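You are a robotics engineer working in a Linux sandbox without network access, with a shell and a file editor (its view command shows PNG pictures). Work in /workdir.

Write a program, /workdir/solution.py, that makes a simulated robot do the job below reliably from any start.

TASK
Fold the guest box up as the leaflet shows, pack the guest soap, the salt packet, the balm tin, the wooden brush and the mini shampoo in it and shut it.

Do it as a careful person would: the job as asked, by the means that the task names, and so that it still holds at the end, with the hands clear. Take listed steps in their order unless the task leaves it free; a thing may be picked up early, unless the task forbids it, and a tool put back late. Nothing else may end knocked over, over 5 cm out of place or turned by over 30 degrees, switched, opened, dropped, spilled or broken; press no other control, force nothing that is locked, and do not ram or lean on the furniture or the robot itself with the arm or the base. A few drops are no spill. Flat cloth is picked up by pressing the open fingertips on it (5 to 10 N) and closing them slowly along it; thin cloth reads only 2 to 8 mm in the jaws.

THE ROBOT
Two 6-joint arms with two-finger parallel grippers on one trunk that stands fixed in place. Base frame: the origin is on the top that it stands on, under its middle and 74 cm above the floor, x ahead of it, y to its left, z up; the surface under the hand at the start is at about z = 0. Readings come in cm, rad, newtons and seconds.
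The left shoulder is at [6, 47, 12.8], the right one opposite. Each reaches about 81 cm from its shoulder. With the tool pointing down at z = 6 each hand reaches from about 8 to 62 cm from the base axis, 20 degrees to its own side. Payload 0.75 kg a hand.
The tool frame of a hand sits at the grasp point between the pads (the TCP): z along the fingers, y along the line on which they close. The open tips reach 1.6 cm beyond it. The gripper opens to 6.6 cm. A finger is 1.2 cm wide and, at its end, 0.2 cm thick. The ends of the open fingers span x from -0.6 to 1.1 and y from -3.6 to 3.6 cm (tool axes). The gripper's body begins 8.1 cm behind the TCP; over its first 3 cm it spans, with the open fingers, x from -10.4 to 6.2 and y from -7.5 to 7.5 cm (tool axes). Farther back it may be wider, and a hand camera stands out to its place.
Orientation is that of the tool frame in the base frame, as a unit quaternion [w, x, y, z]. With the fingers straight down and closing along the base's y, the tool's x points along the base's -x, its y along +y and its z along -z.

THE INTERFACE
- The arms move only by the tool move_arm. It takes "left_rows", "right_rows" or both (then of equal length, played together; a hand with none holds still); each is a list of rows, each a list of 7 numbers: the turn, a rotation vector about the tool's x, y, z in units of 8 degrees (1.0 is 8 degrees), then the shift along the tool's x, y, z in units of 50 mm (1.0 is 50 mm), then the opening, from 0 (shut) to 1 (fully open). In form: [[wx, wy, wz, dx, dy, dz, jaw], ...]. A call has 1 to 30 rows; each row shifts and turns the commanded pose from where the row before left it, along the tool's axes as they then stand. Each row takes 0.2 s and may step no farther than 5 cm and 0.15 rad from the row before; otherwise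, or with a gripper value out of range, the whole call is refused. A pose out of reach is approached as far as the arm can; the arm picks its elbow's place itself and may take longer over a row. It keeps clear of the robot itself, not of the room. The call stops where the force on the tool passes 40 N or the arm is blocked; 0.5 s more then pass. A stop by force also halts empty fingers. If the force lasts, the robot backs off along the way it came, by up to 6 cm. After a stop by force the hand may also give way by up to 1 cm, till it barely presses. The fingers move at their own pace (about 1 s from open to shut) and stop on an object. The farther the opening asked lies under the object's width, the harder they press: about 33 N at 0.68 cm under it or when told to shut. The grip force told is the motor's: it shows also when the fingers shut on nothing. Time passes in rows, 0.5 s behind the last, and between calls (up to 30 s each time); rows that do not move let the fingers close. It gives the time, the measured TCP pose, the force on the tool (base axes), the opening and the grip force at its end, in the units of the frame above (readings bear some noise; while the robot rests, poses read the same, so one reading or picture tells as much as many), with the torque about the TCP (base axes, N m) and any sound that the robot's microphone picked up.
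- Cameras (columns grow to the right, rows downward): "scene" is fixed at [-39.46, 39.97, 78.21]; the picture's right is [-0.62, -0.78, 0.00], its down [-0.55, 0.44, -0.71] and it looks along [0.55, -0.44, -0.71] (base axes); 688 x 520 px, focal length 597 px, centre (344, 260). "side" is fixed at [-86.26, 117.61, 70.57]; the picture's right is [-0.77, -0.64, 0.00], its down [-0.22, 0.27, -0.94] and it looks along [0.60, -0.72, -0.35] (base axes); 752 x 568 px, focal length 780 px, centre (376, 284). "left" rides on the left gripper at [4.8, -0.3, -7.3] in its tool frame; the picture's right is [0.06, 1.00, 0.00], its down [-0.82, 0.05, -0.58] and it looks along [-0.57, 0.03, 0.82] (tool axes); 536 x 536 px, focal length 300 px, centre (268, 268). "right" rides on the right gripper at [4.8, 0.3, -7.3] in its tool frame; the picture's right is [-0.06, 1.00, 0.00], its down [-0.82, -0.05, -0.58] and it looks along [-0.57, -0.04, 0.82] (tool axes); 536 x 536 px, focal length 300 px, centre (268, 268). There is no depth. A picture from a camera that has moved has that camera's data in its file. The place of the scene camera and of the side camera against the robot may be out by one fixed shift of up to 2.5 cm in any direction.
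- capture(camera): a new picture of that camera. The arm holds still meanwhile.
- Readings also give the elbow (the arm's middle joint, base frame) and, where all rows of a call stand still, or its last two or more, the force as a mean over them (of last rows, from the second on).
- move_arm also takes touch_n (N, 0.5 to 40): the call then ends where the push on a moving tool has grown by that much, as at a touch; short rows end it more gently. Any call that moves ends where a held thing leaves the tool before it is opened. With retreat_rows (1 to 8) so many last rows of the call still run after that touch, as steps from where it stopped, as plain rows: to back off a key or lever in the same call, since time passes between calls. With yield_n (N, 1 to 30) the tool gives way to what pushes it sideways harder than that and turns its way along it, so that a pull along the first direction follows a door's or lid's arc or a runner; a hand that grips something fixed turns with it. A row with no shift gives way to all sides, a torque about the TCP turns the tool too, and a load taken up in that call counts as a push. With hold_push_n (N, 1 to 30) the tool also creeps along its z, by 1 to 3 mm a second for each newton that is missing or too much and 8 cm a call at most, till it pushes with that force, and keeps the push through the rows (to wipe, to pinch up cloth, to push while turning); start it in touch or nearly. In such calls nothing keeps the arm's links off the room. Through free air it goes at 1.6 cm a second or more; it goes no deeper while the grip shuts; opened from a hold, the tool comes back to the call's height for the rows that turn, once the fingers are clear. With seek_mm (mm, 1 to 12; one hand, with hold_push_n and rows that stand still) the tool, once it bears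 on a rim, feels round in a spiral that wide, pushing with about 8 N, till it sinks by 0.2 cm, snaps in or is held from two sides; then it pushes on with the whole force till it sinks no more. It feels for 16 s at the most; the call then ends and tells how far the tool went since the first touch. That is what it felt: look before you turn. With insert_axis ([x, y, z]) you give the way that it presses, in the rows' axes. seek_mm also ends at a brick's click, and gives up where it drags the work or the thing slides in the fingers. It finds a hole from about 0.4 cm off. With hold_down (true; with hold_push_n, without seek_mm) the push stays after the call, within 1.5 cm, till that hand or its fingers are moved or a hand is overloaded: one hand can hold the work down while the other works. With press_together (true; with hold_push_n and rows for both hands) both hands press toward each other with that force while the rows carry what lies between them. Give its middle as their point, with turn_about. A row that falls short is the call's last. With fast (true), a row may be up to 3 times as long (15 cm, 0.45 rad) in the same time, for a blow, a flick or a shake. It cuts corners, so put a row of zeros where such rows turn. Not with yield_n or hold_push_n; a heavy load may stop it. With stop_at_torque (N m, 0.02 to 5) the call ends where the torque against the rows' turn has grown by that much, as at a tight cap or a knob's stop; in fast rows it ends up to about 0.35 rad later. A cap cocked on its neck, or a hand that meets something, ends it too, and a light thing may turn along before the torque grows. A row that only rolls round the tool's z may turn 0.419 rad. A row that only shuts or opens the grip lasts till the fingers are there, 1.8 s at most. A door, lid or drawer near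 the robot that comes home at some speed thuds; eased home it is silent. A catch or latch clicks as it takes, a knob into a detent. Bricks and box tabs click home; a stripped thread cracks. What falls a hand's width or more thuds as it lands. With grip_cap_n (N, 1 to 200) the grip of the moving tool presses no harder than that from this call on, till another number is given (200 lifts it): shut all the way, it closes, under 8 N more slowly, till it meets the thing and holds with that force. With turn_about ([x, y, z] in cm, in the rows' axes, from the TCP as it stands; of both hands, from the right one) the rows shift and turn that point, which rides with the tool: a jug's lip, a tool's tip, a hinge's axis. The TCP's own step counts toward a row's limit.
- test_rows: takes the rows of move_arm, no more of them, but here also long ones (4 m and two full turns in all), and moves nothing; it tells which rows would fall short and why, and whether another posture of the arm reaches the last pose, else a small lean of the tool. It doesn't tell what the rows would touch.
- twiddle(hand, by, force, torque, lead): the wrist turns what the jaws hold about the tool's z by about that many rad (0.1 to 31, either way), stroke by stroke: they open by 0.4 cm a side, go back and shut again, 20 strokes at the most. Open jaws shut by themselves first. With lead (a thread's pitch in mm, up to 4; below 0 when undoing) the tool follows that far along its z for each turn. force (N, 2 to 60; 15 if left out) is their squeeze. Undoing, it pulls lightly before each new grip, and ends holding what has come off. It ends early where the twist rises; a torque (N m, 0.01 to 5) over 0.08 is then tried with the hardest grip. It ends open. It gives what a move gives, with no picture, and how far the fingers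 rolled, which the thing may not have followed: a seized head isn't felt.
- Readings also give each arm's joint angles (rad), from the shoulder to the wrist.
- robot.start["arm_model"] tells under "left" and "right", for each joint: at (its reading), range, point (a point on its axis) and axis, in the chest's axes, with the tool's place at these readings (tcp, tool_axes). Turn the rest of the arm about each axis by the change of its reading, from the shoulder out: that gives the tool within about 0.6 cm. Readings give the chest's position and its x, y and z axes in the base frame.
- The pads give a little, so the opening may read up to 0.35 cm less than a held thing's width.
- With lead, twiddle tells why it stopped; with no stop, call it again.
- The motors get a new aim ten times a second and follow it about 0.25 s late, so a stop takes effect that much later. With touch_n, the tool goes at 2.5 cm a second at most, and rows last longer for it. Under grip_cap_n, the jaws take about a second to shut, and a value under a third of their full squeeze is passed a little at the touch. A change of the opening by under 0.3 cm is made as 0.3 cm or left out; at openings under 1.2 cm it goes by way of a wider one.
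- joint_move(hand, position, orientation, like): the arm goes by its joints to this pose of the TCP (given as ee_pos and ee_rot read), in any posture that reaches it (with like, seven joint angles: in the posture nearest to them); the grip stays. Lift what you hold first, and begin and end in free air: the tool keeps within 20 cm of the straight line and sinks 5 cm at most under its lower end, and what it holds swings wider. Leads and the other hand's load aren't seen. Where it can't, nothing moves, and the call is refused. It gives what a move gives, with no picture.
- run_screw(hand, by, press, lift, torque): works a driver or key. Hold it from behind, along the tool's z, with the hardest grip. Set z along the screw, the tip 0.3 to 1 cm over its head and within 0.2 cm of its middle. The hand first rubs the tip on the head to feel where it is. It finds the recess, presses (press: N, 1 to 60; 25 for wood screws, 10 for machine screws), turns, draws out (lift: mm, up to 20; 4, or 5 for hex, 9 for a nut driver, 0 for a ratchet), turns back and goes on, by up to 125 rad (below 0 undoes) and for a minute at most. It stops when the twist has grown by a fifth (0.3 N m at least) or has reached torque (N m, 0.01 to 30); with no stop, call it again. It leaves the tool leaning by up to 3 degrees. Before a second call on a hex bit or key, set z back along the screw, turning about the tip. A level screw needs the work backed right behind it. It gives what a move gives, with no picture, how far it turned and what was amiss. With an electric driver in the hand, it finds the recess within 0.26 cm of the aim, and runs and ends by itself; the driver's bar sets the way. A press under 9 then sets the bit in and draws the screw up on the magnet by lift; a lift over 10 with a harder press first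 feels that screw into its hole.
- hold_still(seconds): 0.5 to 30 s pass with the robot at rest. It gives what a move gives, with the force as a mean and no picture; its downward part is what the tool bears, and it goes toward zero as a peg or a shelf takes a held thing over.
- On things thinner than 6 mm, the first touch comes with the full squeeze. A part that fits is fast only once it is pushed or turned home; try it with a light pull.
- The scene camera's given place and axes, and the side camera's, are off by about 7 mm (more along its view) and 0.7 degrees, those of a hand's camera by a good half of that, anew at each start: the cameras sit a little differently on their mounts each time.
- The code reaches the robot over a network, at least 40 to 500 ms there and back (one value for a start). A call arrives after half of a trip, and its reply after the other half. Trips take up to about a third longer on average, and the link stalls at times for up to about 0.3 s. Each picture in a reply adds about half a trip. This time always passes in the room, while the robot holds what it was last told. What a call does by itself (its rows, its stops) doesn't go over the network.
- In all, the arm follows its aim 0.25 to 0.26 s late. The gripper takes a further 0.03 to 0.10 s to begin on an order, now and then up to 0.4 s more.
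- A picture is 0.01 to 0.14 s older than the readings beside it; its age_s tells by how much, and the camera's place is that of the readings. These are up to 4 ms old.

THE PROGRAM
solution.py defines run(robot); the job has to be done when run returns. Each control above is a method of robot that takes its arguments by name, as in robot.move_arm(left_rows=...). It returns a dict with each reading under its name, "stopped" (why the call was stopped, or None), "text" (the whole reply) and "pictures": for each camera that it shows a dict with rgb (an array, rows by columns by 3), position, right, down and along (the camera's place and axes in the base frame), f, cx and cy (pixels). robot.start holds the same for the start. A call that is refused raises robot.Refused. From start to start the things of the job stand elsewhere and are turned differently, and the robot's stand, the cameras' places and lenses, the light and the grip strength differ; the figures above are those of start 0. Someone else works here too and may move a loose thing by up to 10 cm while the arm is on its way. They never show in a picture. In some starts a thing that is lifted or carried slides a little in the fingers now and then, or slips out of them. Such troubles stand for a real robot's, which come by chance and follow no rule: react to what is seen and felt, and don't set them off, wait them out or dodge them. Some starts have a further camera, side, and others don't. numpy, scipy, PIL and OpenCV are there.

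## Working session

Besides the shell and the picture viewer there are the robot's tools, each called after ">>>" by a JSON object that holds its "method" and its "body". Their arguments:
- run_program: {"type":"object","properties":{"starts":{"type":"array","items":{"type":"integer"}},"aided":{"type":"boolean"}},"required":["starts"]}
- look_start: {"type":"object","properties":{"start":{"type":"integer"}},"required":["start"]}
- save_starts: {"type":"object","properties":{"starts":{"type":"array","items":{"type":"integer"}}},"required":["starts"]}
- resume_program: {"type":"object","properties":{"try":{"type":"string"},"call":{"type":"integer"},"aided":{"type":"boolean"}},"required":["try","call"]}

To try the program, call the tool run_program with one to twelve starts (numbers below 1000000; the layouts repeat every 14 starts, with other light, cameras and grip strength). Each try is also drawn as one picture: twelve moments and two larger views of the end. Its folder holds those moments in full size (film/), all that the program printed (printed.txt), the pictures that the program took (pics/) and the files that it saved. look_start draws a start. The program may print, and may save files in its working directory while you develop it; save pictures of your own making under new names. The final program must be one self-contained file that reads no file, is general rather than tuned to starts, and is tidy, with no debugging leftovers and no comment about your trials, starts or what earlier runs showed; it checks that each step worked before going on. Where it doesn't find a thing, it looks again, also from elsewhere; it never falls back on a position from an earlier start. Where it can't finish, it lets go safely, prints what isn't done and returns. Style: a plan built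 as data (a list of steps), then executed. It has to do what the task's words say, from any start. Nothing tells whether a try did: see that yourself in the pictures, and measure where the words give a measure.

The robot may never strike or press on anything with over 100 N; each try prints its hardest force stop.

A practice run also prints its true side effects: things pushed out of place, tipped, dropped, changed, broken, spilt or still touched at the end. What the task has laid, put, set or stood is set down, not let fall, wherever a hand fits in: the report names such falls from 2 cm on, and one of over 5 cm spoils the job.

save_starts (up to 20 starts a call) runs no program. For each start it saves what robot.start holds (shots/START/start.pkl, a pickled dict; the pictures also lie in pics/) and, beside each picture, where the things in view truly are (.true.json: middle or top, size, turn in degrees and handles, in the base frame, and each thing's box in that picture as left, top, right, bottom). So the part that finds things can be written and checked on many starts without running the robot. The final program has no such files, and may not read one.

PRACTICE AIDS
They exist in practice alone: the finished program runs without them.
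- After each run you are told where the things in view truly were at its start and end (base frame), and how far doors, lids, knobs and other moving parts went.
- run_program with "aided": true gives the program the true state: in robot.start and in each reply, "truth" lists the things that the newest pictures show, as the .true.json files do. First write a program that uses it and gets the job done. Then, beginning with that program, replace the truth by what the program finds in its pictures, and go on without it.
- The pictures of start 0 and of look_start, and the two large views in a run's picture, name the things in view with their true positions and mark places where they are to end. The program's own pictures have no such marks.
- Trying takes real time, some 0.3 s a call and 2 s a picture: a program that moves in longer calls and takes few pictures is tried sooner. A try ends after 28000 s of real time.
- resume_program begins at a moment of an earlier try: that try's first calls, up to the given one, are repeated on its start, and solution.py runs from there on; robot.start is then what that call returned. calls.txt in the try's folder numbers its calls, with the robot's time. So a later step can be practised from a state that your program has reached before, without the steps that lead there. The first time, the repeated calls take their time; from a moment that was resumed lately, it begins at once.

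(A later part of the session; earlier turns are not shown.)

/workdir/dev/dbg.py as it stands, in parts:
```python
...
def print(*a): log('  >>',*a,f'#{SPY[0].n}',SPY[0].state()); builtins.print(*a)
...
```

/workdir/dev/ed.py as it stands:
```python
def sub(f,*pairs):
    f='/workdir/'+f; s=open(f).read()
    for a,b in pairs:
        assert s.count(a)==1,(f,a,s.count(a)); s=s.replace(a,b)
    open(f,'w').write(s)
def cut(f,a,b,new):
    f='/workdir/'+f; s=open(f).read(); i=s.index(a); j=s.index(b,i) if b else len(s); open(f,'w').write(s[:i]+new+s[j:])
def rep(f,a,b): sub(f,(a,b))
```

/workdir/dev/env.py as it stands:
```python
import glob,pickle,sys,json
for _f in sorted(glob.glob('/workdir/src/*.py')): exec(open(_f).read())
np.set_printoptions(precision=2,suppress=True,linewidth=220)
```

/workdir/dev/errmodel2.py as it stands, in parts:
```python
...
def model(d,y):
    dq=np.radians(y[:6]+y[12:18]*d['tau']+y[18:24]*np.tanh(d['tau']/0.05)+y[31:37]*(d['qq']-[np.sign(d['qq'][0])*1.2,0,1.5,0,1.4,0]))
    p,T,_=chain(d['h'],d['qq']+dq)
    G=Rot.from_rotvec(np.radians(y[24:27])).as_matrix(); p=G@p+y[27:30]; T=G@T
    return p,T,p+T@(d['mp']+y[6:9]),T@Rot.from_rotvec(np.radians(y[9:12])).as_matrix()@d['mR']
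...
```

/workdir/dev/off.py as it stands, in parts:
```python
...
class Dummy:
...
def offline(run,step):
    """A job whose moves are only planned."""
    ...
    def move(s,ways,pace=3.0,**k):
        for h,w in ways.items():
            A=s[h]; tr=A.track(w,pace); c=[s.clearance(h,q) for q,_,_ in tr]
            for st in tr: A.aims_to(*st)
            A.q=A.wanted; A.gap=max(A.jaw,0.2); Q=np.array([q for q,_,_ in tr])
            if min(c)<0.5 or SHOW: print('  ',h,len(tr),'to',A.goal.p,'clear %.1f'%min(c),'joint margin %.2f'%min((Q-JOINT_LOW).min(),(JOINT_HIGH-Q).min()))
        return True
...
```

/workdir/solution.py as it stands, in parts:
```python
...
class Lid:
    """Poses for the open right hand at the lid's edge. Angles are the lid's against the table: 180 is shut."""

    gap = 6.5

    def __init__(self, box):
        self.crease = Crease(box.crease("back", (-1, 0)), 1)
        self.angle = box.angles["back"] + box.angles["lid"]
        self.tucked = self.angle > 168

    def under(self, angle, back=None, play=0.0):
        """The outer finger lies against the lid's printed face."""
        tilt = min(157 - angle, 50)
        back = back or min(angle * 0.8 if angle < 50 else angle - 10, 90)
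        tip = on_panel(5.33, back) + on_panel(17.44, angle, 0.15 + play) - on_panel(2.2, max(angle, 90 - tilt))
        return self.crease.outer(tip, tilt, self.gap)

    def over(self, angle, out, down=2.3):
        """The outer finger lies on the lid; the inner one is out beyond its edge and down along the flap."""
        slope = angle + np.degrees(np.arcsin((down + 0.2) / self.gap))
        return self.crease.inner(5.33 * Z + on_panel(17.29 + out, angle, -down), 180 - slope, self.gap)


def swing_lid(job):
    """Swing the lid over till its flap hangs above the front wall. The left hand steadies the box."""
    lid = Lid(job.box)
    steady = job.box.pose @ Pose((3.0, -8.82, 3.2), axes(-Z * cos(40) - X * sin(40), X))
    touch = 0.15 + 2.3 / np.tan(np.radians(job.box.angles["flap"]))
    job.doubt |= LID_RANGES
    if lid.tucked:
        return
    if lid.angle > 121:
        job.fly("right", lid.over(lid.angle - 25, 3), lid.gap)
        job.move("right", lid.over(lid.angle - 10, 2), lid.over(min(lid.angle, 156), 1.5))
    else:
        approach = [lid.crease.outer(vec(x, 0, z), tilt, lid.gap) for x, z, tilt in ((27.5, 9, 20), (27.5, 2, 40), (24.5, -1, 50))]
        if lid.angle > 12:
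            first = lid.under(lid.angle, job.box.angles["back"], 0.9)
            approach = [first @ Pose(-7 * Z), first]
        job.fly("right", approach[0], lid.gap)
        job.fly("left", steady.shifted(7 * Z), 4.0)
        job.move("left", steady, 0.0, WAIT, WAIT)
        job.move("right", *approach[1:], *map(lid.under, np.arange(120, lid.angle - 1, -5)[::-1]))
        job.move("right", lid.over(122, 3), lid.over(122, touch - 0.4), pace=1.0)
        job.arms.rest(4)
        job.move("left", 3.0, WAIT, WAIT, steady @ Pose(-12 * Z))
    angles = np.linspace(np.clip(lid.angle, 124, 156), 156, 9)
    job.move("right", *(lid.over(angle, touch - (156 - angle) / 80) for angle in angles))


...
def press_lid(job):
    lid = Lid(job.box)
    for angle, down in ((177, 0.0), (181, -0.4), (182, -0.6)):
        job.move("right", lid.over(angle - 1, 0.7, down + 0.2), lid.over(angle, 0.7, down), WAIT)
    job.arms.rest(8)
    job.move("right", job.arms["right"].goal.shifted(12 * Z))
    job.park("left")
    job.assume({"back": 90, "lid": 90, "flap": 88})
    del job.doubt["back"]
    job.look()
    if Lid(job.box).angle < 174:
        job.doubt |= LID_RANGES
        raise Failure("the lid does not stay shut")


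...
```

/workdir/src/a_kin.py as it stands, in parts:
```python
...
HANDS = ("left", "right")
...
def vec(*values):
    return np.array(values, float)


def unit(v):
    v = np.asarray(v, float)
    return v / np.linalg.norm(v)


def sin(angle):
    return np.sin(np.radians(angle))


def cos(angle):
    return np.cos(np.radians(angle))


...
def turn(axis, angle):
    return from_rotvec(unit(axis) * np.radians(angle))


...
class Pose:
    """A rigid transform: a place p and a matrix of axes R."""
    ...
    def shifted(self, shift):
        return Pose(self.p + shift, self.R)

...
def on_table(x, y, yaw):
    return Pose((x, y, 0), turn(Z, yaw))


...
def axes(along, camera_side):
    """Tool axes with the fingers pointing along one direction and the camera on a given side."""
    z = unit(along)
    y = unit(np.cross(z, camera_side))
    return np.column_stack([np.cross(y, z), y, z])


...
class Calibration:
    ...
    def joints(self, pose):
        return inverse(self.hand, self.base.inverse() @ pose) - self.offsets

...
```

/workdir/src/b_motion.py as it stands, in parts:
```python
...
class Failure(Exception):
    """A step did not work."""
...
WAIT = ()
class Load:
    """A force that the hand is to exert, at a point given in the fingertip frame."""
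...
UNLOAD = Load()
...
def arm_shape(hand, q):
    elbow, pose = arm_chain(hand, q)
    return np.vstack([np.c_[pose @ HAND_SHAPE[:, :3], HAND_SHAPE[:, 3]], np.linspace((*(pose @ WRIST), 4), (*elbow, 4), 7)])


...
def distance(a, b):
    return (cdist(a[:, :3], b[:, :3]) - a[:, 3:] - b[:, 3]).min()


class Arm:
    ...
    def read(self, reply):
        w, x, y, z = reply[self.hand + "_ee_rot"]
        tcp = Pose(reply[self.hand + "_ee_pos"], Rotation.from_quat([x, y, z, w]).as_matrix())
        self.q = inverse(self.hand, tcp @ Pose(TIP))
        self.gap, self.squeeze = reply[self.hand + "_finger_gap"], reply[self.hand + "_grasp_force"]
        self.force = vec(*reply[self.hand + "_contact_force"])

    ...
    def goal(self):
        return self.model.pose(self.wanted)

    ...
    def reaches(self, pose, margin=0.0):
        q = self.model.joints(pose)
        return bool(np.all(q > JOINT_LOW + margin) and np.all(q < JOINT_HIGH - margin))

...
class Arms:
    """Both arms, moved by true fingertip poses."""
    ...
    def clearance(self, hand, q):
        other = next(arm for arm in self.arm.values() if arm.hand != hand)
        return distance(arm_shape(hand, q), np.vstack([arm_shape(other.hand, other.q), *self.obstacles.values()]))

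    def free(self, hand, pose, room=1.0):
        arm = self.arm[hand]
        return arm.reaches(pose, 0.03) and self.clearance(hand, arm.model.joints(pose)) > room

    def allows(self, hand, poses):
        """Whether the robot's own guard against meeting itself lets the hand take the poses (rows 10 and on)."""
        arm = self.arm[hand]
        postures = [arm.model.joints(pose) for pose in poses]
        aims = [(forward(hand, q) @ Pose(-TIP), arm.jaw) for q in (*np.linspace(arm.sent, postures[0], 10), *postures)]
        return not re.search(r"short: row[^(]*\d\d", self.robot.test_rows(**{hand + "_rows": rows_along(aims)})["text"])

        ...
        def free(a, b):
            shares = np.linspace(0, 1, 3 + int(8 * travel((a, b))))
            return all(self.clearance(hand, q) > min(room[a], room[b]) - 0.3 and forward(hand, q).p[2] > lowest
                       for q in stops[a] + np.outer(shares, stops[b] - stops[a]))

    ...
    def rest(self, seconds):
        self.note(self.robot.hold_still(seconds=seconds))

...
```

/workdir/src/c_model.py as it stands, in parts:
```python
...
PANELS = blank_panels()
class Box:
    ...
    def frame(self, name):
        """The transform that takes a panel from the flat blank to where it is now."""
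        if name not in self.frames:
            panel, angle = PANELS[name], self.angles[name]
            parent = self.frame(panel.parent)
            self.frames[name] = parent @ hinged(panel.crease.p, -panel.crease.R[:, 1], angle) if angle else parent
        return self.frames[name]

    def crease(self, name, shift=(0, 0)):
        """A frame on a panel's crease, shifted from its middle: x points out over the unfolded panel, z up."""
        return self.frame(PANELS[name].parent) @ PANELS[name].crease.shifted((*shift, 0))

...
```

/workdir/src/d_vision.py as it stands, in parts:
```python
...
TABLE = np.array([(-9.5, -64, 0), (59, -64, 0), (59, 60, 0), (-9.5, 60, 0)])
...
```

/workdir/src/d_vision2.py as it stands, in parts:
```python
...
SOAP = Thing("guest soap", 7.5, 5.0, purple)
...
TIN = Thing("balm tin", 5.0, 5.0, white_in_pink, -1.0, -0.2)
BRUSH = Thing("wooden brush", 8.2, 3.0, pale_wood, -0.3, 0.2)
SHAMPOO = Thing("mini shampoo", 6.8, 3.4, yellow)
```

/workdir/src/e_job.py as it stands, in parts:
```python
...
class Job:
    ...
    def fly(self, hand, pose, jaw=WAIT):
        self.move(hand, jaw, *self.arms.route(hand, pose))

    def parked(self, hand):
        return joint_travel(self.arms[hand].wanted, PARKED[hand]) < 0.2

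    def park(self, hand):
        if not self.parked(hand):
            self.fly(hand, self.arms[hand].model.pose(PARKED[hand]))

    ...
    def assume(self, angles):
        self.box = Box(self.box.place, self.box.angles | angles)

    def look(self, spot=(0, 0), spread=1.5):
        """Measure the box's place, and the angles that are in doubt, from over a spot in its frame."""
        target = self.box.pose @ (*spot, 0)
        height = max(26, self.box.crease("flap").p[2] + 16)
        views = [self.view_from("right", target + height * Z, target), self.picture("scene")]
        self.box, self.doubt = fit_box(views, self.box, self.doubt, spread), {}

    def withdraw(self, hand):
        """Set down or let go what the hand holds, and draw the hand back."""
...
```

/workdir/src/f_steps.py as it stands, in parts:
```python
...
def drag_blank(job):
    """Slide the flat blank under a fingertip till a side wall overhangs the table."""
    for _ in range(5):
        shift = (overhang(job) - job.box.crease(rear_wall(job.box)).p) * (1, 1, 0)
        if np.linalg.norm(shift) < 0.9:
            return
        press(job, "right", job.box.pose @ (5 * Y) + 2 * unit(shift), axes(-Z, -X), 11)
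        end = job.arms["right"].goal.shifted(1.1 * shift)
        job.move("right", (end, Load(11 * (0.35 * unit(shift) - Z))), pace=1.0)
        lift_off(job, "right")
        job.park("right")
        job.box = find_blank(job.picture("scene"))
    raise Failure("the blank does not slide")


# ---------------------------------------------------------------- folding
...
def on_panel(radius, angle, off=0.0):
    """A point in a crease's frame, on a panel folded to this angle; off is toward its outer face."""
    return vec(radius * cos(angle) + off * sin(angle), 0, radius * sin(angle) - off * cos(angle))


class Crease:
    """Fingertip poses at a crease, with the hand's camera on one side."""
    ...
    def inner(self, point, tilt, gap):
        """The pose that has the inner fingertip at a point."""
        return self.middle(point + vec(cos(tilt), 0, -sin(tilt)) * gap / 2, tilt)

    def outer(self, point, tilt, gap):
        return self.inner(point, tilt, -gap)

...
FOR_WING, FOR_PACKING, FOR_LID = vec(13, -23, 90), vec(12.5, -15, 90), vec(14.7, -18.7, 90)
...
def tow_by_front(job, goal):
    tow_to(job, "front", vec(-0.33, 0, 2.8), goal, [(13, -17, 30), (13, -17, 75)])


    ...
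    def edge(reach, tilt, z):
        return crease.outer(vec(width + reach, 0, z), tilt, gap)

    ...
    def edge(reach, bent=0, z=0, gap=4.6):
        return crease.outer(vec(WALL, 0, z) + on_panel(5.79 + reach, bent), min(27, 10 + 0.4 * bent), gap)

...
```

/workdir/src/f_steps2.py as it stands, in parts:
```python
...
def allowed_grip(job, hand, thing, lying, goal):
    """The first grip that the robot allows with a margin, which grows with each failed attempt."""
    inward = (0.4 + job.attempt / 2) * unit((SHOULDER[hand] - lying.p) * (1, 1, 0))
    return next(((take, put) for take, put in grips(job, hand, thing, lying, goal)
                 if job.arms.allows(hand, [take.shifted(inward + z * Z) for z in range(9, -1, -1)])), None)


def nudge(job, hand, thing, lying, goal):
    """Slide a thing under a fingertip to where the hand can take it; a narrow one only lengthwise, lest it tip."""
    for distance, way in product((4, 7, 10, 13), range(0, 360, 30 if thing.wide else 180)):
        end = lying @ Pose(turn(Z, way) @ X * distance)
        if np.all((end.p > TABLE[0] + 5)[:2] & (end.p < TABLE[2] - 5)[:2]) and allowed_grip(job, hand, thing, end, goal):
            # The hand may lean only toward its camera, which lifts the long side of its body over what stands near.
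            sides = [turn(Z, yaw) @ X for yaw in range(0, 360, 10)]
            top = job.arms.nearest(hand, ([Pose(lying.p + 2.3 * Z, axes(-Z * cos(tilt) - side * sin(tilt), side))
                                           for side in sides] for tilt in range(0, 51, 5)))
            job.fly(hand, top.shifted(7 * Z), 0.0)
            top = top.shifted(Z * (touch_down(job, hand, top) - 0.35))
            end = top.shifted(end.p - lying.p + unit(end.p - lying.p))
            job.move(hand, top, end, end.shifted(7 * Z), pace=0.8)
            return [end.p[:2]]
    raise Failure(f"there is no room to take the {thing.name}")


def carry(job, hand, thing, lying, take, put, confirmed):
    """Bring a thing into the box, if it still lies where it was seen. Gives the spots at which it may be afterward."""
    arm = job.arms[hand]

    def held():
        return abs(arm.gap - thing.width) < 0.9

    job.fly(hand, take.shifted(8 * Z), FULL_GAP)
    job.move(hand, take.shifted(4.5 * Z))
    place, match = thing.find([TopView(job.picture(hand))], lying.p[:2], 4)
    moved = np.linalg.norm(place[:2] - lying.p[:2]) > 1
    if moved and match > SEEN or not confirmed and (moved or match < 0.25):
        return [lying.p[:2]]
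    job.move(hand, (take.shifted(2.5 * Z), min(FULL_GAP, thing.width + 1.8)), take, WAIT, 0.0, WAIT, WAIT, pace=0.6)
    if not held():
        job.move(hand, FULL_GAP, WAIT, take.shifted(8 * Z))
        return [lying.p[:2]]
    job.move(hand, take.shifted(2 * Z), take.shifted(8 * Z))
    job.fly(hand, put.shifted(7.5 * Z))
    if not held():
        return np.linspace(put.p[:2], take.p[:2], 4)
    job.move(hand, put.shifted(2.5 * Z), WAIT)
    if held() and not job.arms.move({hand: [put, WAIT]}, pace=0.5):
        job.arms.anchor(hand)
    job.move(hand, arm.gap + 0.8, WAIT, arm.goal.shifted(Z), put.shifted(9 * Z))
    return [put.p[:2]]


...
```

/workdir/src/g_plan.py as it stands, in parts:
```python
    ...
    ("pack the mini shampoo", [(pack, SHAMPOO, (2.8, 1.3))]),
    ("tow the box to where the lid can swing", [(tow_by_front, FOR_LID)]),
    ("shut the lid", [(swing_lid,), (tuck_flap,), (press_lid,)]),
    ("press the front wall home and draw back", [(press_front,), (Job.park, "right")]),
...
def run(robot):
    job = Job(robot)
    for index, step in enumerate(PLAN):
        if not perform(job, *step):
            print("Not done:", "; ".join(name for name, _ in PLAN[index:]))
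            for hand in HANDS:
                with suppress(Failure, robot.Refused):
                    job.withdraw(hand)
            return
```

```bash
cd /workdir && ls runs/127_start68/pics | grep png | tr '\n' ' '; echo; grep capt runs/127_start68/calls.txt | awk '{printf "%s ",$1}'; echo; sed -n 4,8p runs/127_start68/calls.txt; cat runs/127_start68/pics/000_right.json; ls NOTES* notes* dev 2>/dev/null
```

```text
000_left.png 000_right.png 000_scene.png 000_side.png 006_scene.png 009_right.png 012_right.png 015_right.png 017_right.png 022_right.png 026_scene.png 040_scene.png 053_scene.png 056_right.png 060_right.png 063_right.png 067_left.png 069_left.png 072_left.png 076_left.png 080_left.png 082_scene.png 084_right.png 085_scene.png 094_right.png 095_scene.png 101_right.png 102_scene.png 115_right.png 116_scene.png 129_right.png 130_scene.png 138_right.png 139_scene.png 147_right.png 148_scene.png 156_right.png 157_scene.png 171_right.png 172_scene.png 181_right.png 182_scene.png 190_right.png 191_scene.png 199_right.png 200_scene.png 209_right.png 211_scene.png 234_right.png 235_scene.png 261_right.png 262_scene.png 271_right.png 272_scene.png 279_right.png 280_scene.png 287_right.png 288_scene.png 295_right.png 296_scene.png 301_right.png 302_scene.png 309_right.png 310_scene.png 317_right.png 318_scene.png 325_right.png 326_scene.png 331_right.png 332_scene.png 334_left.png 336_right.png 338_right.png 340_left.png 342_right.png 344_right.png 365_right.png 369_right.png 377_right.png 380_left.png 386_left.png 395_right.png 397_right.png 401_right.png 410_right.png 412_left.png 417_left.png 426_right.png 429_left.png 434_left.png 443_right.png 448_right.png 449_scene.png 480_scene.png 482_right.png 483_scene.png 510_scene.png 512_right.png 513_scene.png 530_scene.png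 532_right.png 533_scene.png 550_scene.png 552_right.png 553_scene.png 570_scene.png 572_right.png 573_scene.png 582_scene.png 584_right.png 585_scene.png 
5 7 9 11 13 16 19 30 40 42 45 47 50 52 54 57 60 62 64 65 72 73 78 79 91 92 104 105 112 113 120 121 128 129 142 143 151 152 159 160 167 168 177 178 200 201 226 227 236 237 244 245 252 253 260 261 266 267 274 275 282 283 290 291 296 297 299 301 303 305 307 309 329 333 341 344 349 358 360 364 372 374 379 388 390 395 404 409 410 440 442 443 470 472 473 490 492 493 510 512 513 530 532 533 542 544 545 
4 8.4 s move_arm
5 8.6 s capture
6 16.9 s move_arm
7 17.1 s capture
8 22.7 s move_arm
{"position": [22.89, -38.05, 31.95], "right": [0.0665, 0.9977, -0.0037], "down": [0.8195, -0.0524, 0.5706], "along": [0.5692, -0.0409, -0.8212], "f": 300.0, "cx": 268.0, "cy": 268.0, "age_s": 0.021}dev:
boxposes.npy
closing.py
closing_ok.py
dbg.py
ed.py
env.py
errmodel.py
errmodel2.py
fitdead.py
fitkp.py
geo.py
gripcheck.py
layouts.py
lg
lib0.py
lib1.py
mk
mk.sh
mont.py
off.py
over.py
plot.py
rect.py
refine_outline.py
vis0.py
```

```bash
cd /workdir && for r in 42 46; do grep -A14 "^34 " runs/114_start$r/log.txt | cut -c1-230; done; ls -d runs/11[5-9]* runs/12[0-5]* | tr '\n' ' '; for d in runs/115* runs/116* runs/117*; do echo == $d; head -42 $d/log.txt | cut -c1-170; done 2>/dev/null | head -110
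```

```text
34 #411 tow_by_fro d -0.16 0.03 -0.09 IW-6 | 14.8 -18.6 88.0 IW=96
  >> shut the lid: INJECTED at 156 #420 | 14.7 -18.6 89.0 L=64 RW=88 WT=83
   recovered #432 d -0.04 0.08 -0.43 IW-6 | 14.7 -18.6 88.8 L=29
35 #440 swing_lid d -0.07 0.06 -0.63 IW-7 L-35 | 14.7 -18.6 89.0 L=64
36 #450 tuck_flap d 0.02 1.06 -0.63 IW-7 L-51 LF-32 | 15.7 -18.7 89.0 L=80 LF=111
   !! #452 ['stopped in row 3 (right hand): the force on the tool passed its limit at 42 N (the readings are from after the stop); the commanded pose is now the measured one']
  #452 r at 19.7 -19.5 7.5 err 0.0 0.0 0.0 F 2 1 9 gap 6.61 0 | 15.7 -18.6 89.0 L=82 LF=116
  >> shut the lid: the right arm was stopped #452 | 15.7 -18.6 89.0 
   recovered #464 d -0.08 0.32 -0.03 IW-7 L-7 | 15.7 -18.6 89.1 L=47 LF=79
   !! #472 ['stopped in row 9 (right hand): the force on the tool passed its limit at 49 N (the readings are from after the stop); the commanded pose is now the measured one']
  #472 r at 18.3 -18.7 14.9 err 0.0 0.0 0.0 F 1 0 2 gap 6.6 0 | 18.5 -17.9 89.5 IW=98 LW=92 L=56 LF=98 RW=90 RS=91 WT=82
  >> shut the lid: the right arm was stopped #472 | 18.5 -17.9 89.5 
   recovered #484 d -0.05 0.28 -0.19 IW-8 L-20 | 18.5 -17.9 89.1 LW=90 LS=91 L=48 LF=80
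   !! #492 ['stopped in row 9 (right hand): the force on the tool passed its limit at 43 N (the readings are from after the stop); the commanded pose is now the measured one']
  #492 r at 21.3 -17.9 14.6 err 0.0 0.0 0.0 F 0 3 3 gap 6.6 0 | 22.1 -17.2 91.0 LW=86 L=56 LF=106 RW=86
34 #403 tow_by_fro d -0.07 -0.00 -0.04 IW-3 | 14.8 -18.7 88.5 IW=93 WT=86
  >> shut the lid: INJECTED at 156 #412 | 14.8 -18.7 89.0 L=65
   recovered #424 d -0.02 -0.02 -0.38 IW-4 L+3 | 14.8 -18.7 89.3 L=29
35 #432 swing_lid d -0.21 -0.04 -1.13 IW-4 L-33 | 14.8 -18.5 90.0 L=65
36 #442 tuck_flap d -0.13 1.18 -0.99 IW-4 L-49 LF-37 | 16.0 -18.6 89.9 L=81 LF=116
   !! #444 ['stopped in row 3 (right hand): the force on the tool passed its limit at 48 N (the readings are from after the stop); the commanded pose is now the measured one']
  #444 r at 20.0 -19.3 7.6 err 0.0 0.0 0.0 F 3 0 10 gap 6.62 1 | 16.0 -18.5 90.0 LF=126
  >> shut the lid: the right arm was stopped #444 | 16.0 -18.5 90.0 
   recovered #456 d -0.06 -0.76 -0.31 IW-4 | 16.0 -18.5 90.3 L=47 LF=79
   !! #464 ['stopped in row 8 (right hand): the force on the tool passed its limit at 52 N (the readings are from after the stop); the commanded pose is now the measured one']
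  #464 r at 19.5 -18.2 15.7 err 0.0 0.0 0.0 F 1 2 5 gap 6.6 0 | 19.8 -17.5 89.0 IW=95 LW=91 L=55 LF=91 RW=88 WT=84
  >> shut the lid: the right arm was stopped #464 | 19.8 -17.5 89.0 
   recovered #476 d -0.03 -0.82 -0.32 IW-5 | 19.8 -17.5 89.6 L=48 LF=79
   !! #481 ['stopped in row 5 (right hand): the force on the tool passed its limit at 44 N (the readings are from after the stop); the commanded pose is now the measured one']
  #481 r at 20.7 -18.2 20.4 err 0.0 0.0 0.0 F -1 -2 -2 gap 6.58 0 | 20.4 -17.4 88.8 IW=96 L=56
runs/115_start53 runs/116_start53 runs/117_start33 runs/118_start33 runs/119_start33 runs/120_start33 runs/121_start33 runs/122_start33 runs/123_start33 runs/124_start33 runs/125_start53 == runs/115_start53
  #245 r at 10.5 0.7 12.7 err -0.1 -0.0 -0.0 F 0 2 1 gap 2.58 0 | 13.8 -16.4 14.0 FW=43 IW=5 LBE=90 LFE=88 LS=88 RBE=90 RFE=88 RS=85 WT=7
  #246 r at 0.8 0.8 7.6 err 0.2 0.1 0.1 F 3 -1 1 gap 2.56 0 | 13.8 -16.4 14.0 FW=90 IW=7 WT=9
  #247 r at -0.2 0.8 7.2 err 0.3 0.1 0.0 F 8 -1 0 gap 2.5 0 | 13.8 -16.3 14.0 FW=91 IW=14 LFE=96 RFE=94 WT=20
  #248 r at -1.0 0.8 6.5 err 0.0 0.1 0.2 F 4 2 6 gap 3.38 0 | 13.8 -16.3 14.0 IW=16 LFE=102 RFE=98 WT=41
  #249 r at -1.3 0.8 5.6 err -0.0 0.1 0.2 F 1 1 6 gap 3.92 1 | 13.8 -16.3 14.0 LFE=99 RFE=96 WT=58
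  #250 r at -1.4 0.8 4.8 err -0.1 0.1 0.3 F -1 1 7 gap 3.92 2 | 13.8 -16.3 14.0 LFE=93 WT=73
  #251 r at -1.5 0.8 4.2 err -0.1 0.1 0.4 F 0 1 8 gap 3.92 2 | 13.8 -16.3 14.0 RS=89 WT=82
  #252 r at -1.5 0.9 3.7 err -0.1 0.2 0.4 F 2 -4 5 gap 3.92 0 | 13.8 -16.3 14.0 LS=90 RFE=94 RS=90 WT=95
  #253 r at -1.5 1.0 3.4 err -0.2 0.3 0.5 F 1 -2 7 gap 3.62 1 | 13.8 -16.3 14.0 IW=26 WT=98
  #254 r at -1.6 1.0 2.6 err -0.4 0.3 0.4 F -1 -2 4 gap 3.28 2 | 13.8 -16.3 14.0 IW=41 LFE=91 RFE=92
  #255 r at -1.5 0.8 0.9 err -0.2 0.1 0.3 F -2 2 4 gap 3.26 1 | 13.8 -16.3 14.0 IW=55
  #256 r at -0.7 0.8 1.0 err -0.2 0.1 0.2 F -4 1 3 gap 1.56 16 | 13.8 -16.3 14.0 IW=100 LFE=90 LS=88 RFE=90 RS=88 WT=72
  #257 r at -0.4 0.8 1.0 err -0.1 0.1 0.2 F -0 1 7 gap 0.8 33 | 13.8 -16.3 14.0 IW=110 WT=70
  #258 r at -0.4 0.8 0.9 err -0.3 0.1 0.3 F 7 -4 4 gap 1.04 33 | 13.8 -16.3 13.9 IW=103 WT=77
  #259 r at -0.4 0.7 7.8 err -0.1 0.0 -0.2 F 0 0 -2 gap 5.04 0 | 13.8 -16.3 14.0 IW=102
18 #259 roll_over d -0.14 -0.11 0.15 FW-45 IW-96 RS-3 | 13.8 -16.3 14.0 
== runs/116_start53
  #245 r at 10.5 0.7 12.7 err -0.1 -0.0 -0.0 F 0 2 1 gap 2.58 0 | 13.8 -16.4 14.0 FW=43 IW=5 LBE=90 LFE=88 LS=88 RBE=90 RS=85 WT=7
  #246 r at 2.4 0.8 7.0 err 0.2 0.1 0.1 F 2 -1 0 gap 2.56 0 | 13.8 -16.4 14.0 FW=79 IW=7 RFE=88 WT=9
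  #247 r at -0.8 0.8 6.0 err 0.1 0.1 -0.1 F 6 1 5 gap 3.26 0 | 13.8 -16.3 14.0 FW=91 IW=15 LFE=107 RFE=102 WT=46
  #248 r at -1.5 0.8 2.5 err -0.4 0.1 0.3 F 0 -2 4 gap 3.34 2 | 13.8 -16.3 14.0 FW=88 IW=58 LFE=89 RFE=89 WT=85
  #249 r at -0.7 0.7 0.9 err -0.2 0.0 0.2 F -4 1 5 gap 1.52 7 | 13.8 -16.3 14.0 FW=89 IW=102 WT=72
  #250 r at -0.5 0.7 1.0 err -0.1 0.0 0.2 F -3 2 3 gap 0.8 33 | 13.8 -16.3 14.0 IW=112 WT=68
  #251 r at -0.4 0.8 0.9 err -0.3 0.1 0.3 F 9 -6 10 gap 1.04 33 | 13.8 -16.3 13.9 IW=106 WT=75
  #252 r at -0.5 0.8 7.9 err -0.2 0.1 -0.1 F -0 1 -2 gap 5.04 0 | 13.8 -16.3 13.9 IW=104
18 #252 roll_over d -0.14 -0.10 0.27 FW-46 IW-98 | 13.8 -16.3 13.9 
== runs/117_start33
  #198 r at 9.3 1.5 9.5 err -0.1 0.0 0.1 F 1 -0 2 gap 4.59 0 | 13.6 -17.0 14.6 LBE=91 LFE=88 LS=89 RBE=90 RFE=88 RS=88
  #199 r at 9.3 1.6 1.2 err -0.1 0.1 0.1 F -1 -1 2 gap 4.59 0 | 13.6 -17.0 14.6 
  #200 r at 9.2 1.6 0.9 err -0.2 0.1 0.2 F -0 0 1 gap 4.59 0 | 13.6 -17.0 14.6 
  #201 r at 9.3 1.5 0.6 err -0.1 0.0 0.1 F -0 0 2 gap 4.59 0 | 13.6 -17.0 14.6 
  #202 r at 9.4 1.6 0.4 err -0.0 0.1 0.1 F -1 0 2 gap 4.59 0 | 13.6 -17.0 14.6 
  #203 r at 9.4 1.6 0.3 err -0.0 0.1 0.2 F 1 -2 14 gap 4.59 0 | 13.6 -17.0 14.6 
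  #204 r at 8.5 1.6 4.4 err 0.0 0.1 -0.0 F 0 1 -3 gap 0.06 0 | 13.6 -17.0 14.6 
  #206 r at 10.1 1.5 2.5 err 0.2 0.0 0.0 F 0 -1 2 gap 4.62 0 | 13.6 -17.0 14.6 
  #207 r at 9.5 1.5 1.2 err 0.0 0.0 0.1 F 0 1 2 gap 4.62 0 | 13.6 -17.0 14.6 
  #208 r at 9.5 1.6 0.8 err 0.1 0.1 0.1 F 1 0 1 gap 4.62 0 | 13.6 -17.0 14.6 
  #209 r at 9.5 1.6 0.5 err 0.0 0.1 0.0 F 1 0 1 gap 4.62 0 | 13.6 -17.0 14.6 
  #210 r at 9.3 1.6 0.4 err -0.1 0.1 0.1 F -1 -1 2 gap 4.62 0 | 13.6 -17.0 14.6 
  #211 r at 9.4 1.6 0.3 err -0.1 0.1 0.2 F 2 -4 16 gap 4.62 0 | 13.6 -17.0 14.6 
  #212 r at 8.4 1.5 4.4 err 0.0 0.0 -0.1 F -0 1 -3 gap 0.0 0 | 13.6 -17.0 14.5 
  #214 r at 10.0 1.5 2.5 err 0.1 -0.0 0.1 F 0 -1 2 gap 4.62 0 | 13.6 -17.0 14.5 
  #215 r at 9.4 1.5 1.1 err -0.0 0.0 0.0 F 1 1 1 gap 4.62 0 | 13.6 -17.0 14.5 
  #216 r at 9.5 1.4 0.7 err 0.1 -0.1 0.0 F 0 -0 1 gap 4.62 0 | 13.6 -17.0 14.5 
  #217 r at 9.5 1.5 0.5 err 0.0 0.0 -0.0 F 1 -1 2 gap 4.62 0 | 13.6 -17.0 14.5 
  #218 r at 9.4 1.5 0.3 err -0.0 0.0 -0.0 F 0 0 4 gap 4.62 0 | 13.6 -17.0 14.5 
  #219 r at 9.4 1.5 0.2 err 0.0 0.0 0.1 F 2 -4 24 gap 4.59 0 | 13.6 -17.0 14.5 
  #220 r at 8.5 1.6 4.4 err 0.1 0.1 -0.1 F 0 1 -1 gap 0.0 14 | 13.6 -17.0 14.5 
  #222 r at 10.0 1.5 2.5 err 0.2 0.0 0.0 F -0 0 2 gap 4.65 0 | 13.6 -17.0 14.5 
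  #223 r at 7.4 1.5 4.8 err 0.1 -0.0 -0.3 F -0 1 -2 gap 0.0 16 | 13.6 -17.0 14.5 
  >> roll the front wall over the ears and lock it: the right hand missed the card #223 | 13.6 -17.0 14.5 
  >> Not done: roll the front wall over the ears and lock it; fold the lid's right wing; fold the lid's left wing and its flap; tow the box to where both hands reach in; 
  #224 l at -13.3 -0.1 0.6 err -0.2 -0.1 0.1 F -1 0 1 gap 0.0 17 | 13.6 -17.0 14.5 
  #225 l at -16.2 -0.1 9.4 err 0.0 -0.1 -0.0 F -0 1 -2 gap 1.51 0 | 13.6 -17.0 14.7 
  #227 r at 7.4 1.6 4.9 err 0.1 0.1 -0.2 F -0 1 -2 gap 0.0 15 | 13.6 -17.0 14.7 
  #228 r at 9.7 1.4 14.3 err 0.1 -0.1 -0.3 F -1 2 -1 gap 1.51 0 | 13.6 -17.0 14.7 
END 677
```

```bash
cd /workdir && cat > src/f_steps3.py <<'E'
# ---------------------------------------------------------------- shutting

LID_RANGES = {"back": (0, 93), "lid": (0, 95)}


class Lid:
    """Poses for the open right hand at the lid's edge. Angles are the lid's against the table: 180 is shut."""

    gap = 6.5

    def __init__(self, box):
        self.crease = Crease(box.crease("back", (-1, 0)), 1)
        self.angle = box.angles["back"] + box.angles["lid"]
        self.tucked = self.angle > 168

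    def inside(self, angle, back, play=0.0):
        """The inner fingertip lies against the lid's inner face, with the flap between the fingers."""
        tip = on_panel(5.33, back) + on_panel(12, angle, -0.3 - play)
        return self.crease.inner(tip, np.clip(35 - angle, -52, 20), self.gap)

    def under(self, angle, back=None, play=0.0):
        """The outer finger lies against the lid's printed face."""
        tilt = min(157 - angle, 50)
        back = back or min(angle * 0.8 if angle < 50 else angle - 10, 90)
        tip = on_panel(5.33, back) + on_panel(17.44, angle, 0.15 + play) - on_panel(2.2, max(angle, 90 - tilt))
        return self.crease.outer(tip, tilt, self.gap)

    def over(self, angle, out, down=2.3, gap=gap):
        """The outer finger lies on the lid; the inner one is out beyond its edge and down along the flap."""
        slope = angle + np.degrees(np.arcsin((down + 0.2) / gap))
        return self.crease.inner(5.33 * Z + on_panel(17.29 + out, angle, -down), 180 - slope, gap)

    def span(self, angle, gap=gap, down=2.3):
        """A pose and opening with the outer finger always on one spot of the lid, so that it does not drag the box."""
        return self.over(angle, np.sqrt(gap ** 2 - (down + 0.2) ** 2) - 5.0, down, gap), gap


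def steady_box(job):
    grip = job.box.pose @ Pose((3.0, -8.82, 3.2), axes(-Z * cos(40) - X * sin(40), X))
    job.fly("left", grip.shifted(7 * Z), 4.0)
    job.move("left", grip, 0.0, WAIT, WAIT)


def release_box(job):
    job.move("left", 3.0, WAIT, WAIT, job.arms["left"].goal @ Pose(-12 * Z))


def ready_lid(job):
    """Tow the box to where the lid can swing. A lid that has sprung up is bent back, or its wings would meet the ears."""
    if Lid(job.box).angle > 121:
        return
    tow_by_front(job, FOR_LID)
    lid, back = Lid(job.box), job.box.angles["back"]
    if lid.angle > 70:
        job.doubt |= LID_RANGES
        first = lid.inside(lid.angle, back, 1.0)
        job.fly("right", first @ Pose(-9 * Z), lid.gap)
        steady_box(job)
        job.move("right", first, *(lid.inside(*angles) for angles in np.linspace((lid.angle, back), (0, 3), 20)))
        job.arms.rest(12)
        job.move("right", *(lid.inside(*angles) for angles in np.linspace((0, 3), (80, back), 16)), first, first @ Pose(-9 * Z))
        release_box(job)
        job.park("left")
        job.look((0, 8))


def swing_lid(job):
    """Swing the lid over till its flap hangs above the front wall. The left hand steadies the box."""
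    lid = Lid(job.box)
    touch = 0.15 + 2.3 / np.tan(np.radians(job.box.angles["flap"]))
    job.doubt |= LID_RANGES
    if lid.tucked:
        return
    if lid.angle > 121:
        job.fly("right", lid.over(lid.angle - 25, 3), lid.gap)
        job.move("right", lid.over(lid.angle - 10, 2), lid.over(min(lid.angle, 156), 1.5))
    else:
        approach = [lid.crease.outer(vec(x, 0, z), tilt, lid.gap)
                    for x, z, tilt in ((27.5, 9, 20), (27.5, 2, 40), (24.5, -1, 50))]
        if lid.angle > 12:
            first = lid.under(lid.angle, job.box.angles["back"], 0.9)
            approach = [first @ Pose(-7 * Z), first]
        job.fly("right", approach[0], lid.gap)
        steady_box(job)
        job.move("right", *approach[1:], *map(lid.under, np.arange(120, lid.angle - 1, -5)[::-1]))
        job.move("right", lid.over(122, 3), lid.over(122, touch - 0.4), pace=1.0)
        job.arms.rest(4)
        release_box(job)
    angles = np.linspace(np.clip(lid.angle, 124, 156), 156, 9)
    job.move("right", *(lid.over(angle, touch - (156 - angle) / 80) for angle in angles))


def tuck_flap(job):
    """Bend the flap in with the jaws and lower it behind the front wall. The left hand backs the box."""
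    lid, box = Lid(job.box), job.box.pose
    if lid.tucked:
        job.fly("right", *lid.span(165, down=0))
        return
    back, R = box.R @ Y, axes(-Z * cos(30) - X * sin(30), Y)
    stop = box @ Pose((-1, 10.6, 4.2), R)
    way = [box @ Pose(p, R) for p in ((21, -4, 12), (17, 4, 10), (10, 6, 8.5), (6, 9.5, 7.5), (1, 11.6, 6))]
    if job.parked("left"):
        job.fly("left", way[0])
    job.move("left", 0.0, *way, stop.shifted(0.8 * back), stop, WAIT)
    for gap, force in ((lid.gap, 0), (5.8, 3), (5.1, 5)):
        job.arms.move({"right": [(*lid.span(156, gap), Load(force * back)), WAIT, WAIT], "left": [Load(-force * back)]})
    for angle in (162, 167, 171):
        job.move("right", lid.span(angle - 2, 5.1), lid.span(angle, 5.1), WAIT)
    job.arms.move({"right": [(*lid.span(171, 5.8), UNLOAD), lid.span(171, down=2.2), WAIT, WAIT], "left": [UNLOAD]})
    job.move("right", lid.span(172, down=1.5), lid.span(174, down=0.8))
    job.move("left", stop.shifted(0.8 * back), *way[:0:-1])


def press_lid(job):
    lid = Lid(job.box)
    for angle, down in ((177, 0.0), (181, -0.4), (182, -0.6)):
        job.move("right", lid.span(angle - 1, down=down + 0.2), lid.span(angle, down=down), WAIT)
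    job.arms.rest(8)
    job.move("right", job.arms["right"].goal.shifted(12 * Z))
    job.park("left")
    job.assume({"back": 90, "lid": 90, "flap": 88})
    del job.doubt["back"]
    job.look()
    if Lid(job.box).angle < 174:
        job.doubt |= LID_RANGES
        raise Failure("the lid does not stay shut")


E
python3 - <<'E'
exec(open('dev/ed.py').read())
rep('src/g_plan.py','''    ("tow the box to where the lid can swing", [(tow_by_front, FOR_LID)]),
    ("shut the lid", [(swing_lid,),''','''    ("shut the lid", [(ready_lid,), (swing_lid,),''')
rep('src/g_plan.py','''            for hand in HANDS:
                with suppress(Failure, robot.Refused):
                    job.withdraw(hand)
''','''            for retreat, hand in product((job.withdraw, job.park), HANDS[::-1]):
                with suppress(Failure, robot.Refused):
                    retreat(hand)
''')
s=open('src/f_steps2.py').read()
a=s.index('def nudge'); b=s.index('def carry')
s=s[:a]+'''def sliding_poses(job, hand, point, slide):
    """The fingertip poses at a point that leave the arm room all along a slide, the handiest first."""
    arms, arm = job.arms, job.arms[hand]
    shifts = [7 * Z, *np.linspace(0, slide, 7), slide + 7 * Z]
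    sides = [turn(Z, yaw) @ X for yaw in range(0, 360, 10)]
    for tilt in range(0, 51, 5):
        # The hand may lean only toward its camera, which lifts the long side of its body over what stands near.
        poses = [Pose(point, axes(-Z * cos(tilt) - side * sin(tilt), side)) for side in sides]
        for pose in sorted(poses, key=lambda pose: -arms.clearance(hand, arm.model.joints(pose))):
            way = [pose.shifted(shift) for shift in shifts]
            if (all(arms.free(hand, station, 1.6 + job.attempt / 5) for station in way)
                    and np.ptp([arm.model.joints(station) for station in way], axis=0).max() < 3 and arms.allows(hand, way)):
                yield pose


def nudge(job, hand, thing, lying, goal):
    """Slide a thing under a fingertip to where the hand can take it; a narrow one only lengthwise, lest it tip."""
    for length, way in product((4, 7, 10, 13), range(0, 360, 30 if thing.wide else 180)):
        end = lying @ Pose(turn(Z, way) @ X * length)
        slide = (length + 1) * unit(end.p - lying.p)
        if np.all((end.p > TABLE[0] + 5)[:2] & (end.p < TABLE[2] - 5)[:2]) and allowed_grip(job, hand, thing, end, goal):
            for top in sliding_poses(job, hand, lying.p + 2.3 * Z, slide):
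                job.fly(hand, top.shifted(7 * Z), 0.0)
                top = top.shifted(Z * (touch_down(job, hand, top) - 0.35))
                job.move(hand, top, top.shifted(slide), top.shifted(slide + 7 * Z), pace=0.8)
                return [end.p[:2]]
    raise Failure(f"there is no room to take the {thing.name}")


'''+s[b:]
open('src/f_steps2.py','w').write(s)
E
cat > tmp/c.py <<'E'
exec(open('/workdir/dev/off.py').read())
SHOW=0
Arms.allows=lambda s,h,p:True
touch_down=lambda job,h,top:(job.move(h,top),0)[1]
nudge_=nudge
for run in ('126_start58','126_start55'):
  for hand,th,pl in (('left',BRUSH,(7.6,34.1,24)),('left',BRUSH,(8.1,33.4,24)),('left',BRUSH,(6,34.5,0)),('left',BRUSH,(9,34.5,10)),('left',BRUSH,(6,32,90)),('left',SHAMPOO,(16,38,40)),('left',SHAMPOO,(18,42,80)),('right',SOAP,(16.9,-59,53)),('right',SOAP,(15.9,-57,53)),('right',TIN,(19,-46,0))):
    job=offline(run,29); job.attempt=0; job.overview={}; job.park('right'); job.park('left'); lying=on_table(*pl); goal=job.box.pose@Pose((1.1,5.8,0) if hand=='left' else (-4,-3.1,0))
    g=allowed_grip(job,hand,th,lying,goal); t=time.time()
    try: r=None if g else nudge(job,hand,th,lying,goal)
    except Failure as e: r=e
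    print(run,th.name,pl,'grip' if g else r,job.arms[hand].goal.R[2,2].round(2),round(time.time()-t,1))
SHOW=1
job=offline('114_start42',35); job.attempt=1; job.assume({'back':49,'lid':46}); Job.look=lambda *a,**k:None
ready_lid(job); job.assume({'back':30,'lid':15}); print('swing'); swing_lid(job); print('tuck'); tuck_flap(job); press_lid(job)
E
python3 tmp/c.py 2>&1 | grep -v "^    nudge"
```

```text
126_start58 wooden brush (7.6, 34.1, 24) [array([ 3.95, 32.47])] -0.82 0.4
126_start58 wooden brush (8.1, 33.4, 24) grip -0.97 0.0
126_start58 wooden brush (6, 34.5, 0) there is no room to take the wooden brush -0.97 1.8
126_start58 wooden brush (9, 34.5, 10) [array([12.94, 35.19])] -0.82 0.3
126_start58 wooden brush (6, 32, 90) grip -0.97 0.0
126_start58 mini shampoo (16, 38, 40) [array([19.06, 40.57])] -0.82 0.3
126_start58 mini shampoo (18, 42, 80) [array([17.31, 38.06])] -0.82 0.3
126_start58 guest soap (16.9, -59, 53) grip -0.97 0.0
126_start58 guest soap (15.9, -57, 53) [array([ 19.87, -57.49])] -0.87 0.4
126_start58 balm tin (19, -46, 0) grip -0.97 0.0
126_start55 wooden brush (7.6, 34.1, 24) [array([ 3.95, 32.47])] -0.82 0.4
126_start55 wooden brush (8.1, 33.4, 24) grip -0.98 0.0
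126_start55 wooden brush (6, 34.5, 0) there is no room to take the wooden brush -0.98 2.8
126_start55 wooden brush (9, 34.5, 10) [array([12.94, 35.19])] -0.77 0.3
126_start55 wooden brush (6, 32, 90) grip -0.98 0.0
126_start55 mini shampoo (16, 38, 40) [array([19.06, 40.57])] -0.82 0.3
126_start55 mini shampoo (18, 42, 80) [array([17.31, 38.06])] -0.82 0.3
126_start55 guest soap (16.9, -59, 53) grip -0.97 0.0
126_start55 guest soap (15.9, -57, 53) [array([ 12.22, -58.56])] -0.82 0.5
126_start55 balm tin (19, -46, 0) grip -0.97 0.0
   right 10 to [  9.34 -19.44  24.12] clear 14.7 joint margin 0.26
Traceback (most recent call last):
  File "/workdir/tmp/c.py", line 15, in <module>
    ready_lid(job); job.assume({'back':30,'lid':15}); print('swing'); swing_lid(job); print('tuck'); tuck_flap(job); press_lid(job)
    ~~~~~~~~~^^^^^
  File "<string>", line 58, in ready_lid
  File "<string>", line 40, in steady_box
  File "<string>", line 28, in fly
  File "<string>", line 207, in route
Failure: the left hand has no free way to [ 23.5 -15.8  10.2]
```

```bash
cd /workdir && cat > tmp/c.py <<'E'
exec(open('/workdir/dev/off.py').read())
job=offline('114_start42',35); job.attempt=1; job.assume({'back':49,'lid':46}); Job.look=lambda *a,**k:None
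lid=Lid(job.box)
for gx,lean in ((3,40),(5,40),(6,45),(6,50),(6,55)):
  grip = job.box.pose @ Pose((gx, -8.82, 3.2), axes(-Z * cos(lean) - X * sin(lean), X)); L=job.arms['left']; L.q=L.model.joints(grip)
  out=[]
  for sx in (0,-3):
   for back in (0,9):
    first=(lid.inside(95,49,1.0)@Pose(-back*Z)).shifted(sx*Y); out.append('%.1f'%job.arms.clearance('right',job.arms['right'].model.joints(first)))
  print(gx,lean,L.reaches(grip),out)
print(job.arms['right'].model.joints(lid.inside(95,49,1.0)), lid.inside(95,49,1.0).R)
E
python3 tmp/c.py
```

```text
3 40 True ['4.3', '2.4', '5.7', '4.7']
5 40 True ['5.5', '3.9', '5.9', '6.3']
6 45 True ['6.2', '6.0', '6.8', '7.3']
6 50 True ['6.8', '7.4', '7.6', '8.2']
6 55 True ['7.6', '8.4', '8.6', '9.4']
[ 1.15 -0.08  2.04  0.72  1.64 -0.6 ] [[-0.02 -0.62 -0.79]
 [-1.    0.01  0.02]
 [ 0.    0.79 -0.62]]
```

```bash
cd /workdir && python3 - <<'E'
exec(open('dev/ed.py').read())
rep('src/f_steps3.py','''        job.fly("right", first @ Pose(-9 * Z), lid.gap)
        steady_box(job)
''','''        job.park("right")
        steady_box(job)
        job.fly("right", first @ Pose(-10 * Z - 6 * Y * np.sign(-first.R[2, 1])), lid.gap)
        job.move("right", first @ Pose(-9 * Z))
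''')
E
cat > tmp/c.py <<'E'
exec(open('/workdir/dev/off.py').read())
job=offline('114_start42',35); job.attempt=1; job.assume({'back':49,'lid':46}); Job.picture=lambda *a,**k:None; fit_box=lambda v,b,*a:b
def lidshape(box):
    pts=[]
    for n in ('lid','flap','left wing','right wing'):
        c=box.frame(n)@PANELS[n].corners
        pts+=[a+(b-a)*t for a in c for b in c for t in np.linspace(0,1,9)]
    return np.c_[pts,np.zeros(len(pts))]
_route=Arms.route
def route(s,h,p):
    w=_route(s,h,p); S=lidshape(job.box); print('   route',h,'lid clearance %.1f'%min(distance(arm_shape(h,s[h].model.joints(x)),S) for x in w)); return w
Arms.route=route
job.park('right'); job.look(); print('ready')
ready_lid(job); job.assume({'back':30,'lid':15}); print('swing'); swing_lid(job); job.assume({'back':90,'lid':66});print('tuck'); tuck_flap(job); press_lid(job)
E
python3 tmp/c.py
```

```text
   route right lid clearance 4.6
   right 10 to [ 16.99 -31.3   36.62] clear 14.7 joint margin 0.27
   route right lid clearance 8.7
   right 15 to [ 15.14 -18.81  27.46] clear 16.9 joint margin 0.27
ready
   route right lid clearance 9.5
   right 13 to [ 16.99 -31.3   36.62] clear 16.9 joint margin 0.27
   route left lid clearance 6.9
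   left 23 to [ 23.47 -15.78  10.2 ] clear 7.1 joint margin 0.27
   left 6 to [ 23.47 -15.78   3.2 ] clear 4.0 joint margin 0.33
   route right lid clearance 4.2
   right 12 to [  6.44 -19.37  29.46] clear 7.4 joint margin 0.19
   right 3 to [  9.34 -19.44  24.12] clear 2.4 joint margin 0.21
   right 23 to [-14.96 -18.86  -0.38] clear 2.0 joint margin 0.35
   right 21 to [  9.34 -19.44  24.12] clear 2.0 joint margin 0.26
   left 7 to [23.65 -8.07 12.39] clear -0.2 joint margin 0.33
   route left lid clearance 10.9
   left 19 to [17.3  32.73 36.58] clear -0.2 joint margin 0.27
   route right lid clearance 2.6
   right 14 to [  7.07 -18.01  27.46] clear 12.4 joint margin 0.13
swing
   route right lid clearance 5.1
   right 19 to [-13.99 -18.88  19.84] clear 8.2 joint margin 0.06
   route left lid clearance 16.2
   left 23 to [ 23.47 -15.78  10.2 ] clear 7.1 joint margin 0.27
   left 6 to [ 23.47 -15.78   3.2 ] clear 4.0 joint margin 0.33
   right 19 to [ 15.49 -19.59  20.71] clear 3.7 joint margin 0.13
   right 5 to [ 13.97 -19.55  17.21] clear 3.0 joint margin 0.67
   left 7 to [23.65 -8.07 12.39] clear 3.3 joint margin 0.33
   right 9 to [ 19.43 -19.68  10.58] clear 0.9 joint margin 0.75
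tuck
   left 29 to [  3.96 -19.31   4.2 ] clear 0.0 joint margin 0.36
   right 3 to [ 19.8  -19.69  10.74] clear 2.4 joint margin 0.97
   left 1 to [  3.96 -19.31   4.2 ] clear 1.4 joint margin 0.36
   right 3 to [ 19.45 -19.68  10.58] clear 2.5 joint margin 0.95
   left 1 to [  3.96 -19.31   4.2 ] clear 1.4 joint margin 0.36
   right 3 to [ 19.09 -19.67  10.42] clear 2.7 joint margin 0.93
   left 1 to [  3.96 -19.31   4.2 ] clear 1.4 joint margin 0.36
   right 3 to [ 19.53 -19.68   8.97] clear 2.8 joint margin 0.92
   right 3 to [ 19.78 -19.69   7.72] clear 3.1 joint margin 0.90
   right 3 to [ 19.9  -19.69   6.71] clear 3.5 joint margin 0.89
   right 4 to [ 20.68 -19.71   6.89] clear 3.2 joint margin 0.93
   left 1 to [  3.96 -19.31   4.2 ] clear 1.4 joint margin 0.36
   right 2 to [ 20.85 -19.72   6.8 ] clear 2.2 joint margin 0.90
   left 9 to [10.99 -1.48 10.  ] clear 0.0 joint margin 0.36
   right 3 to [ 20.92 -19.72   6.39] clear 7.2 joint margin 0.85
   right 3 to [ 20.95 -19.72   5.51] clear 7.1 joint margin 0.82
   right 3 to [ 20.94 -19.72   5.34] clear 6.9 joint margin 0.81
   right 4 to [ 20.94 -19.72  17.34] clear 7.1 joint margin 0.75
   route left lid clearance 7.4
   left 18 to [17.3  32.73 36.58] clear 3.6 joint margin 0.27
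   route right lid clearance 10.2
   right 9 to [ 14.91 -18.05  16.06] clear 14.2 joint margin 0.39
```

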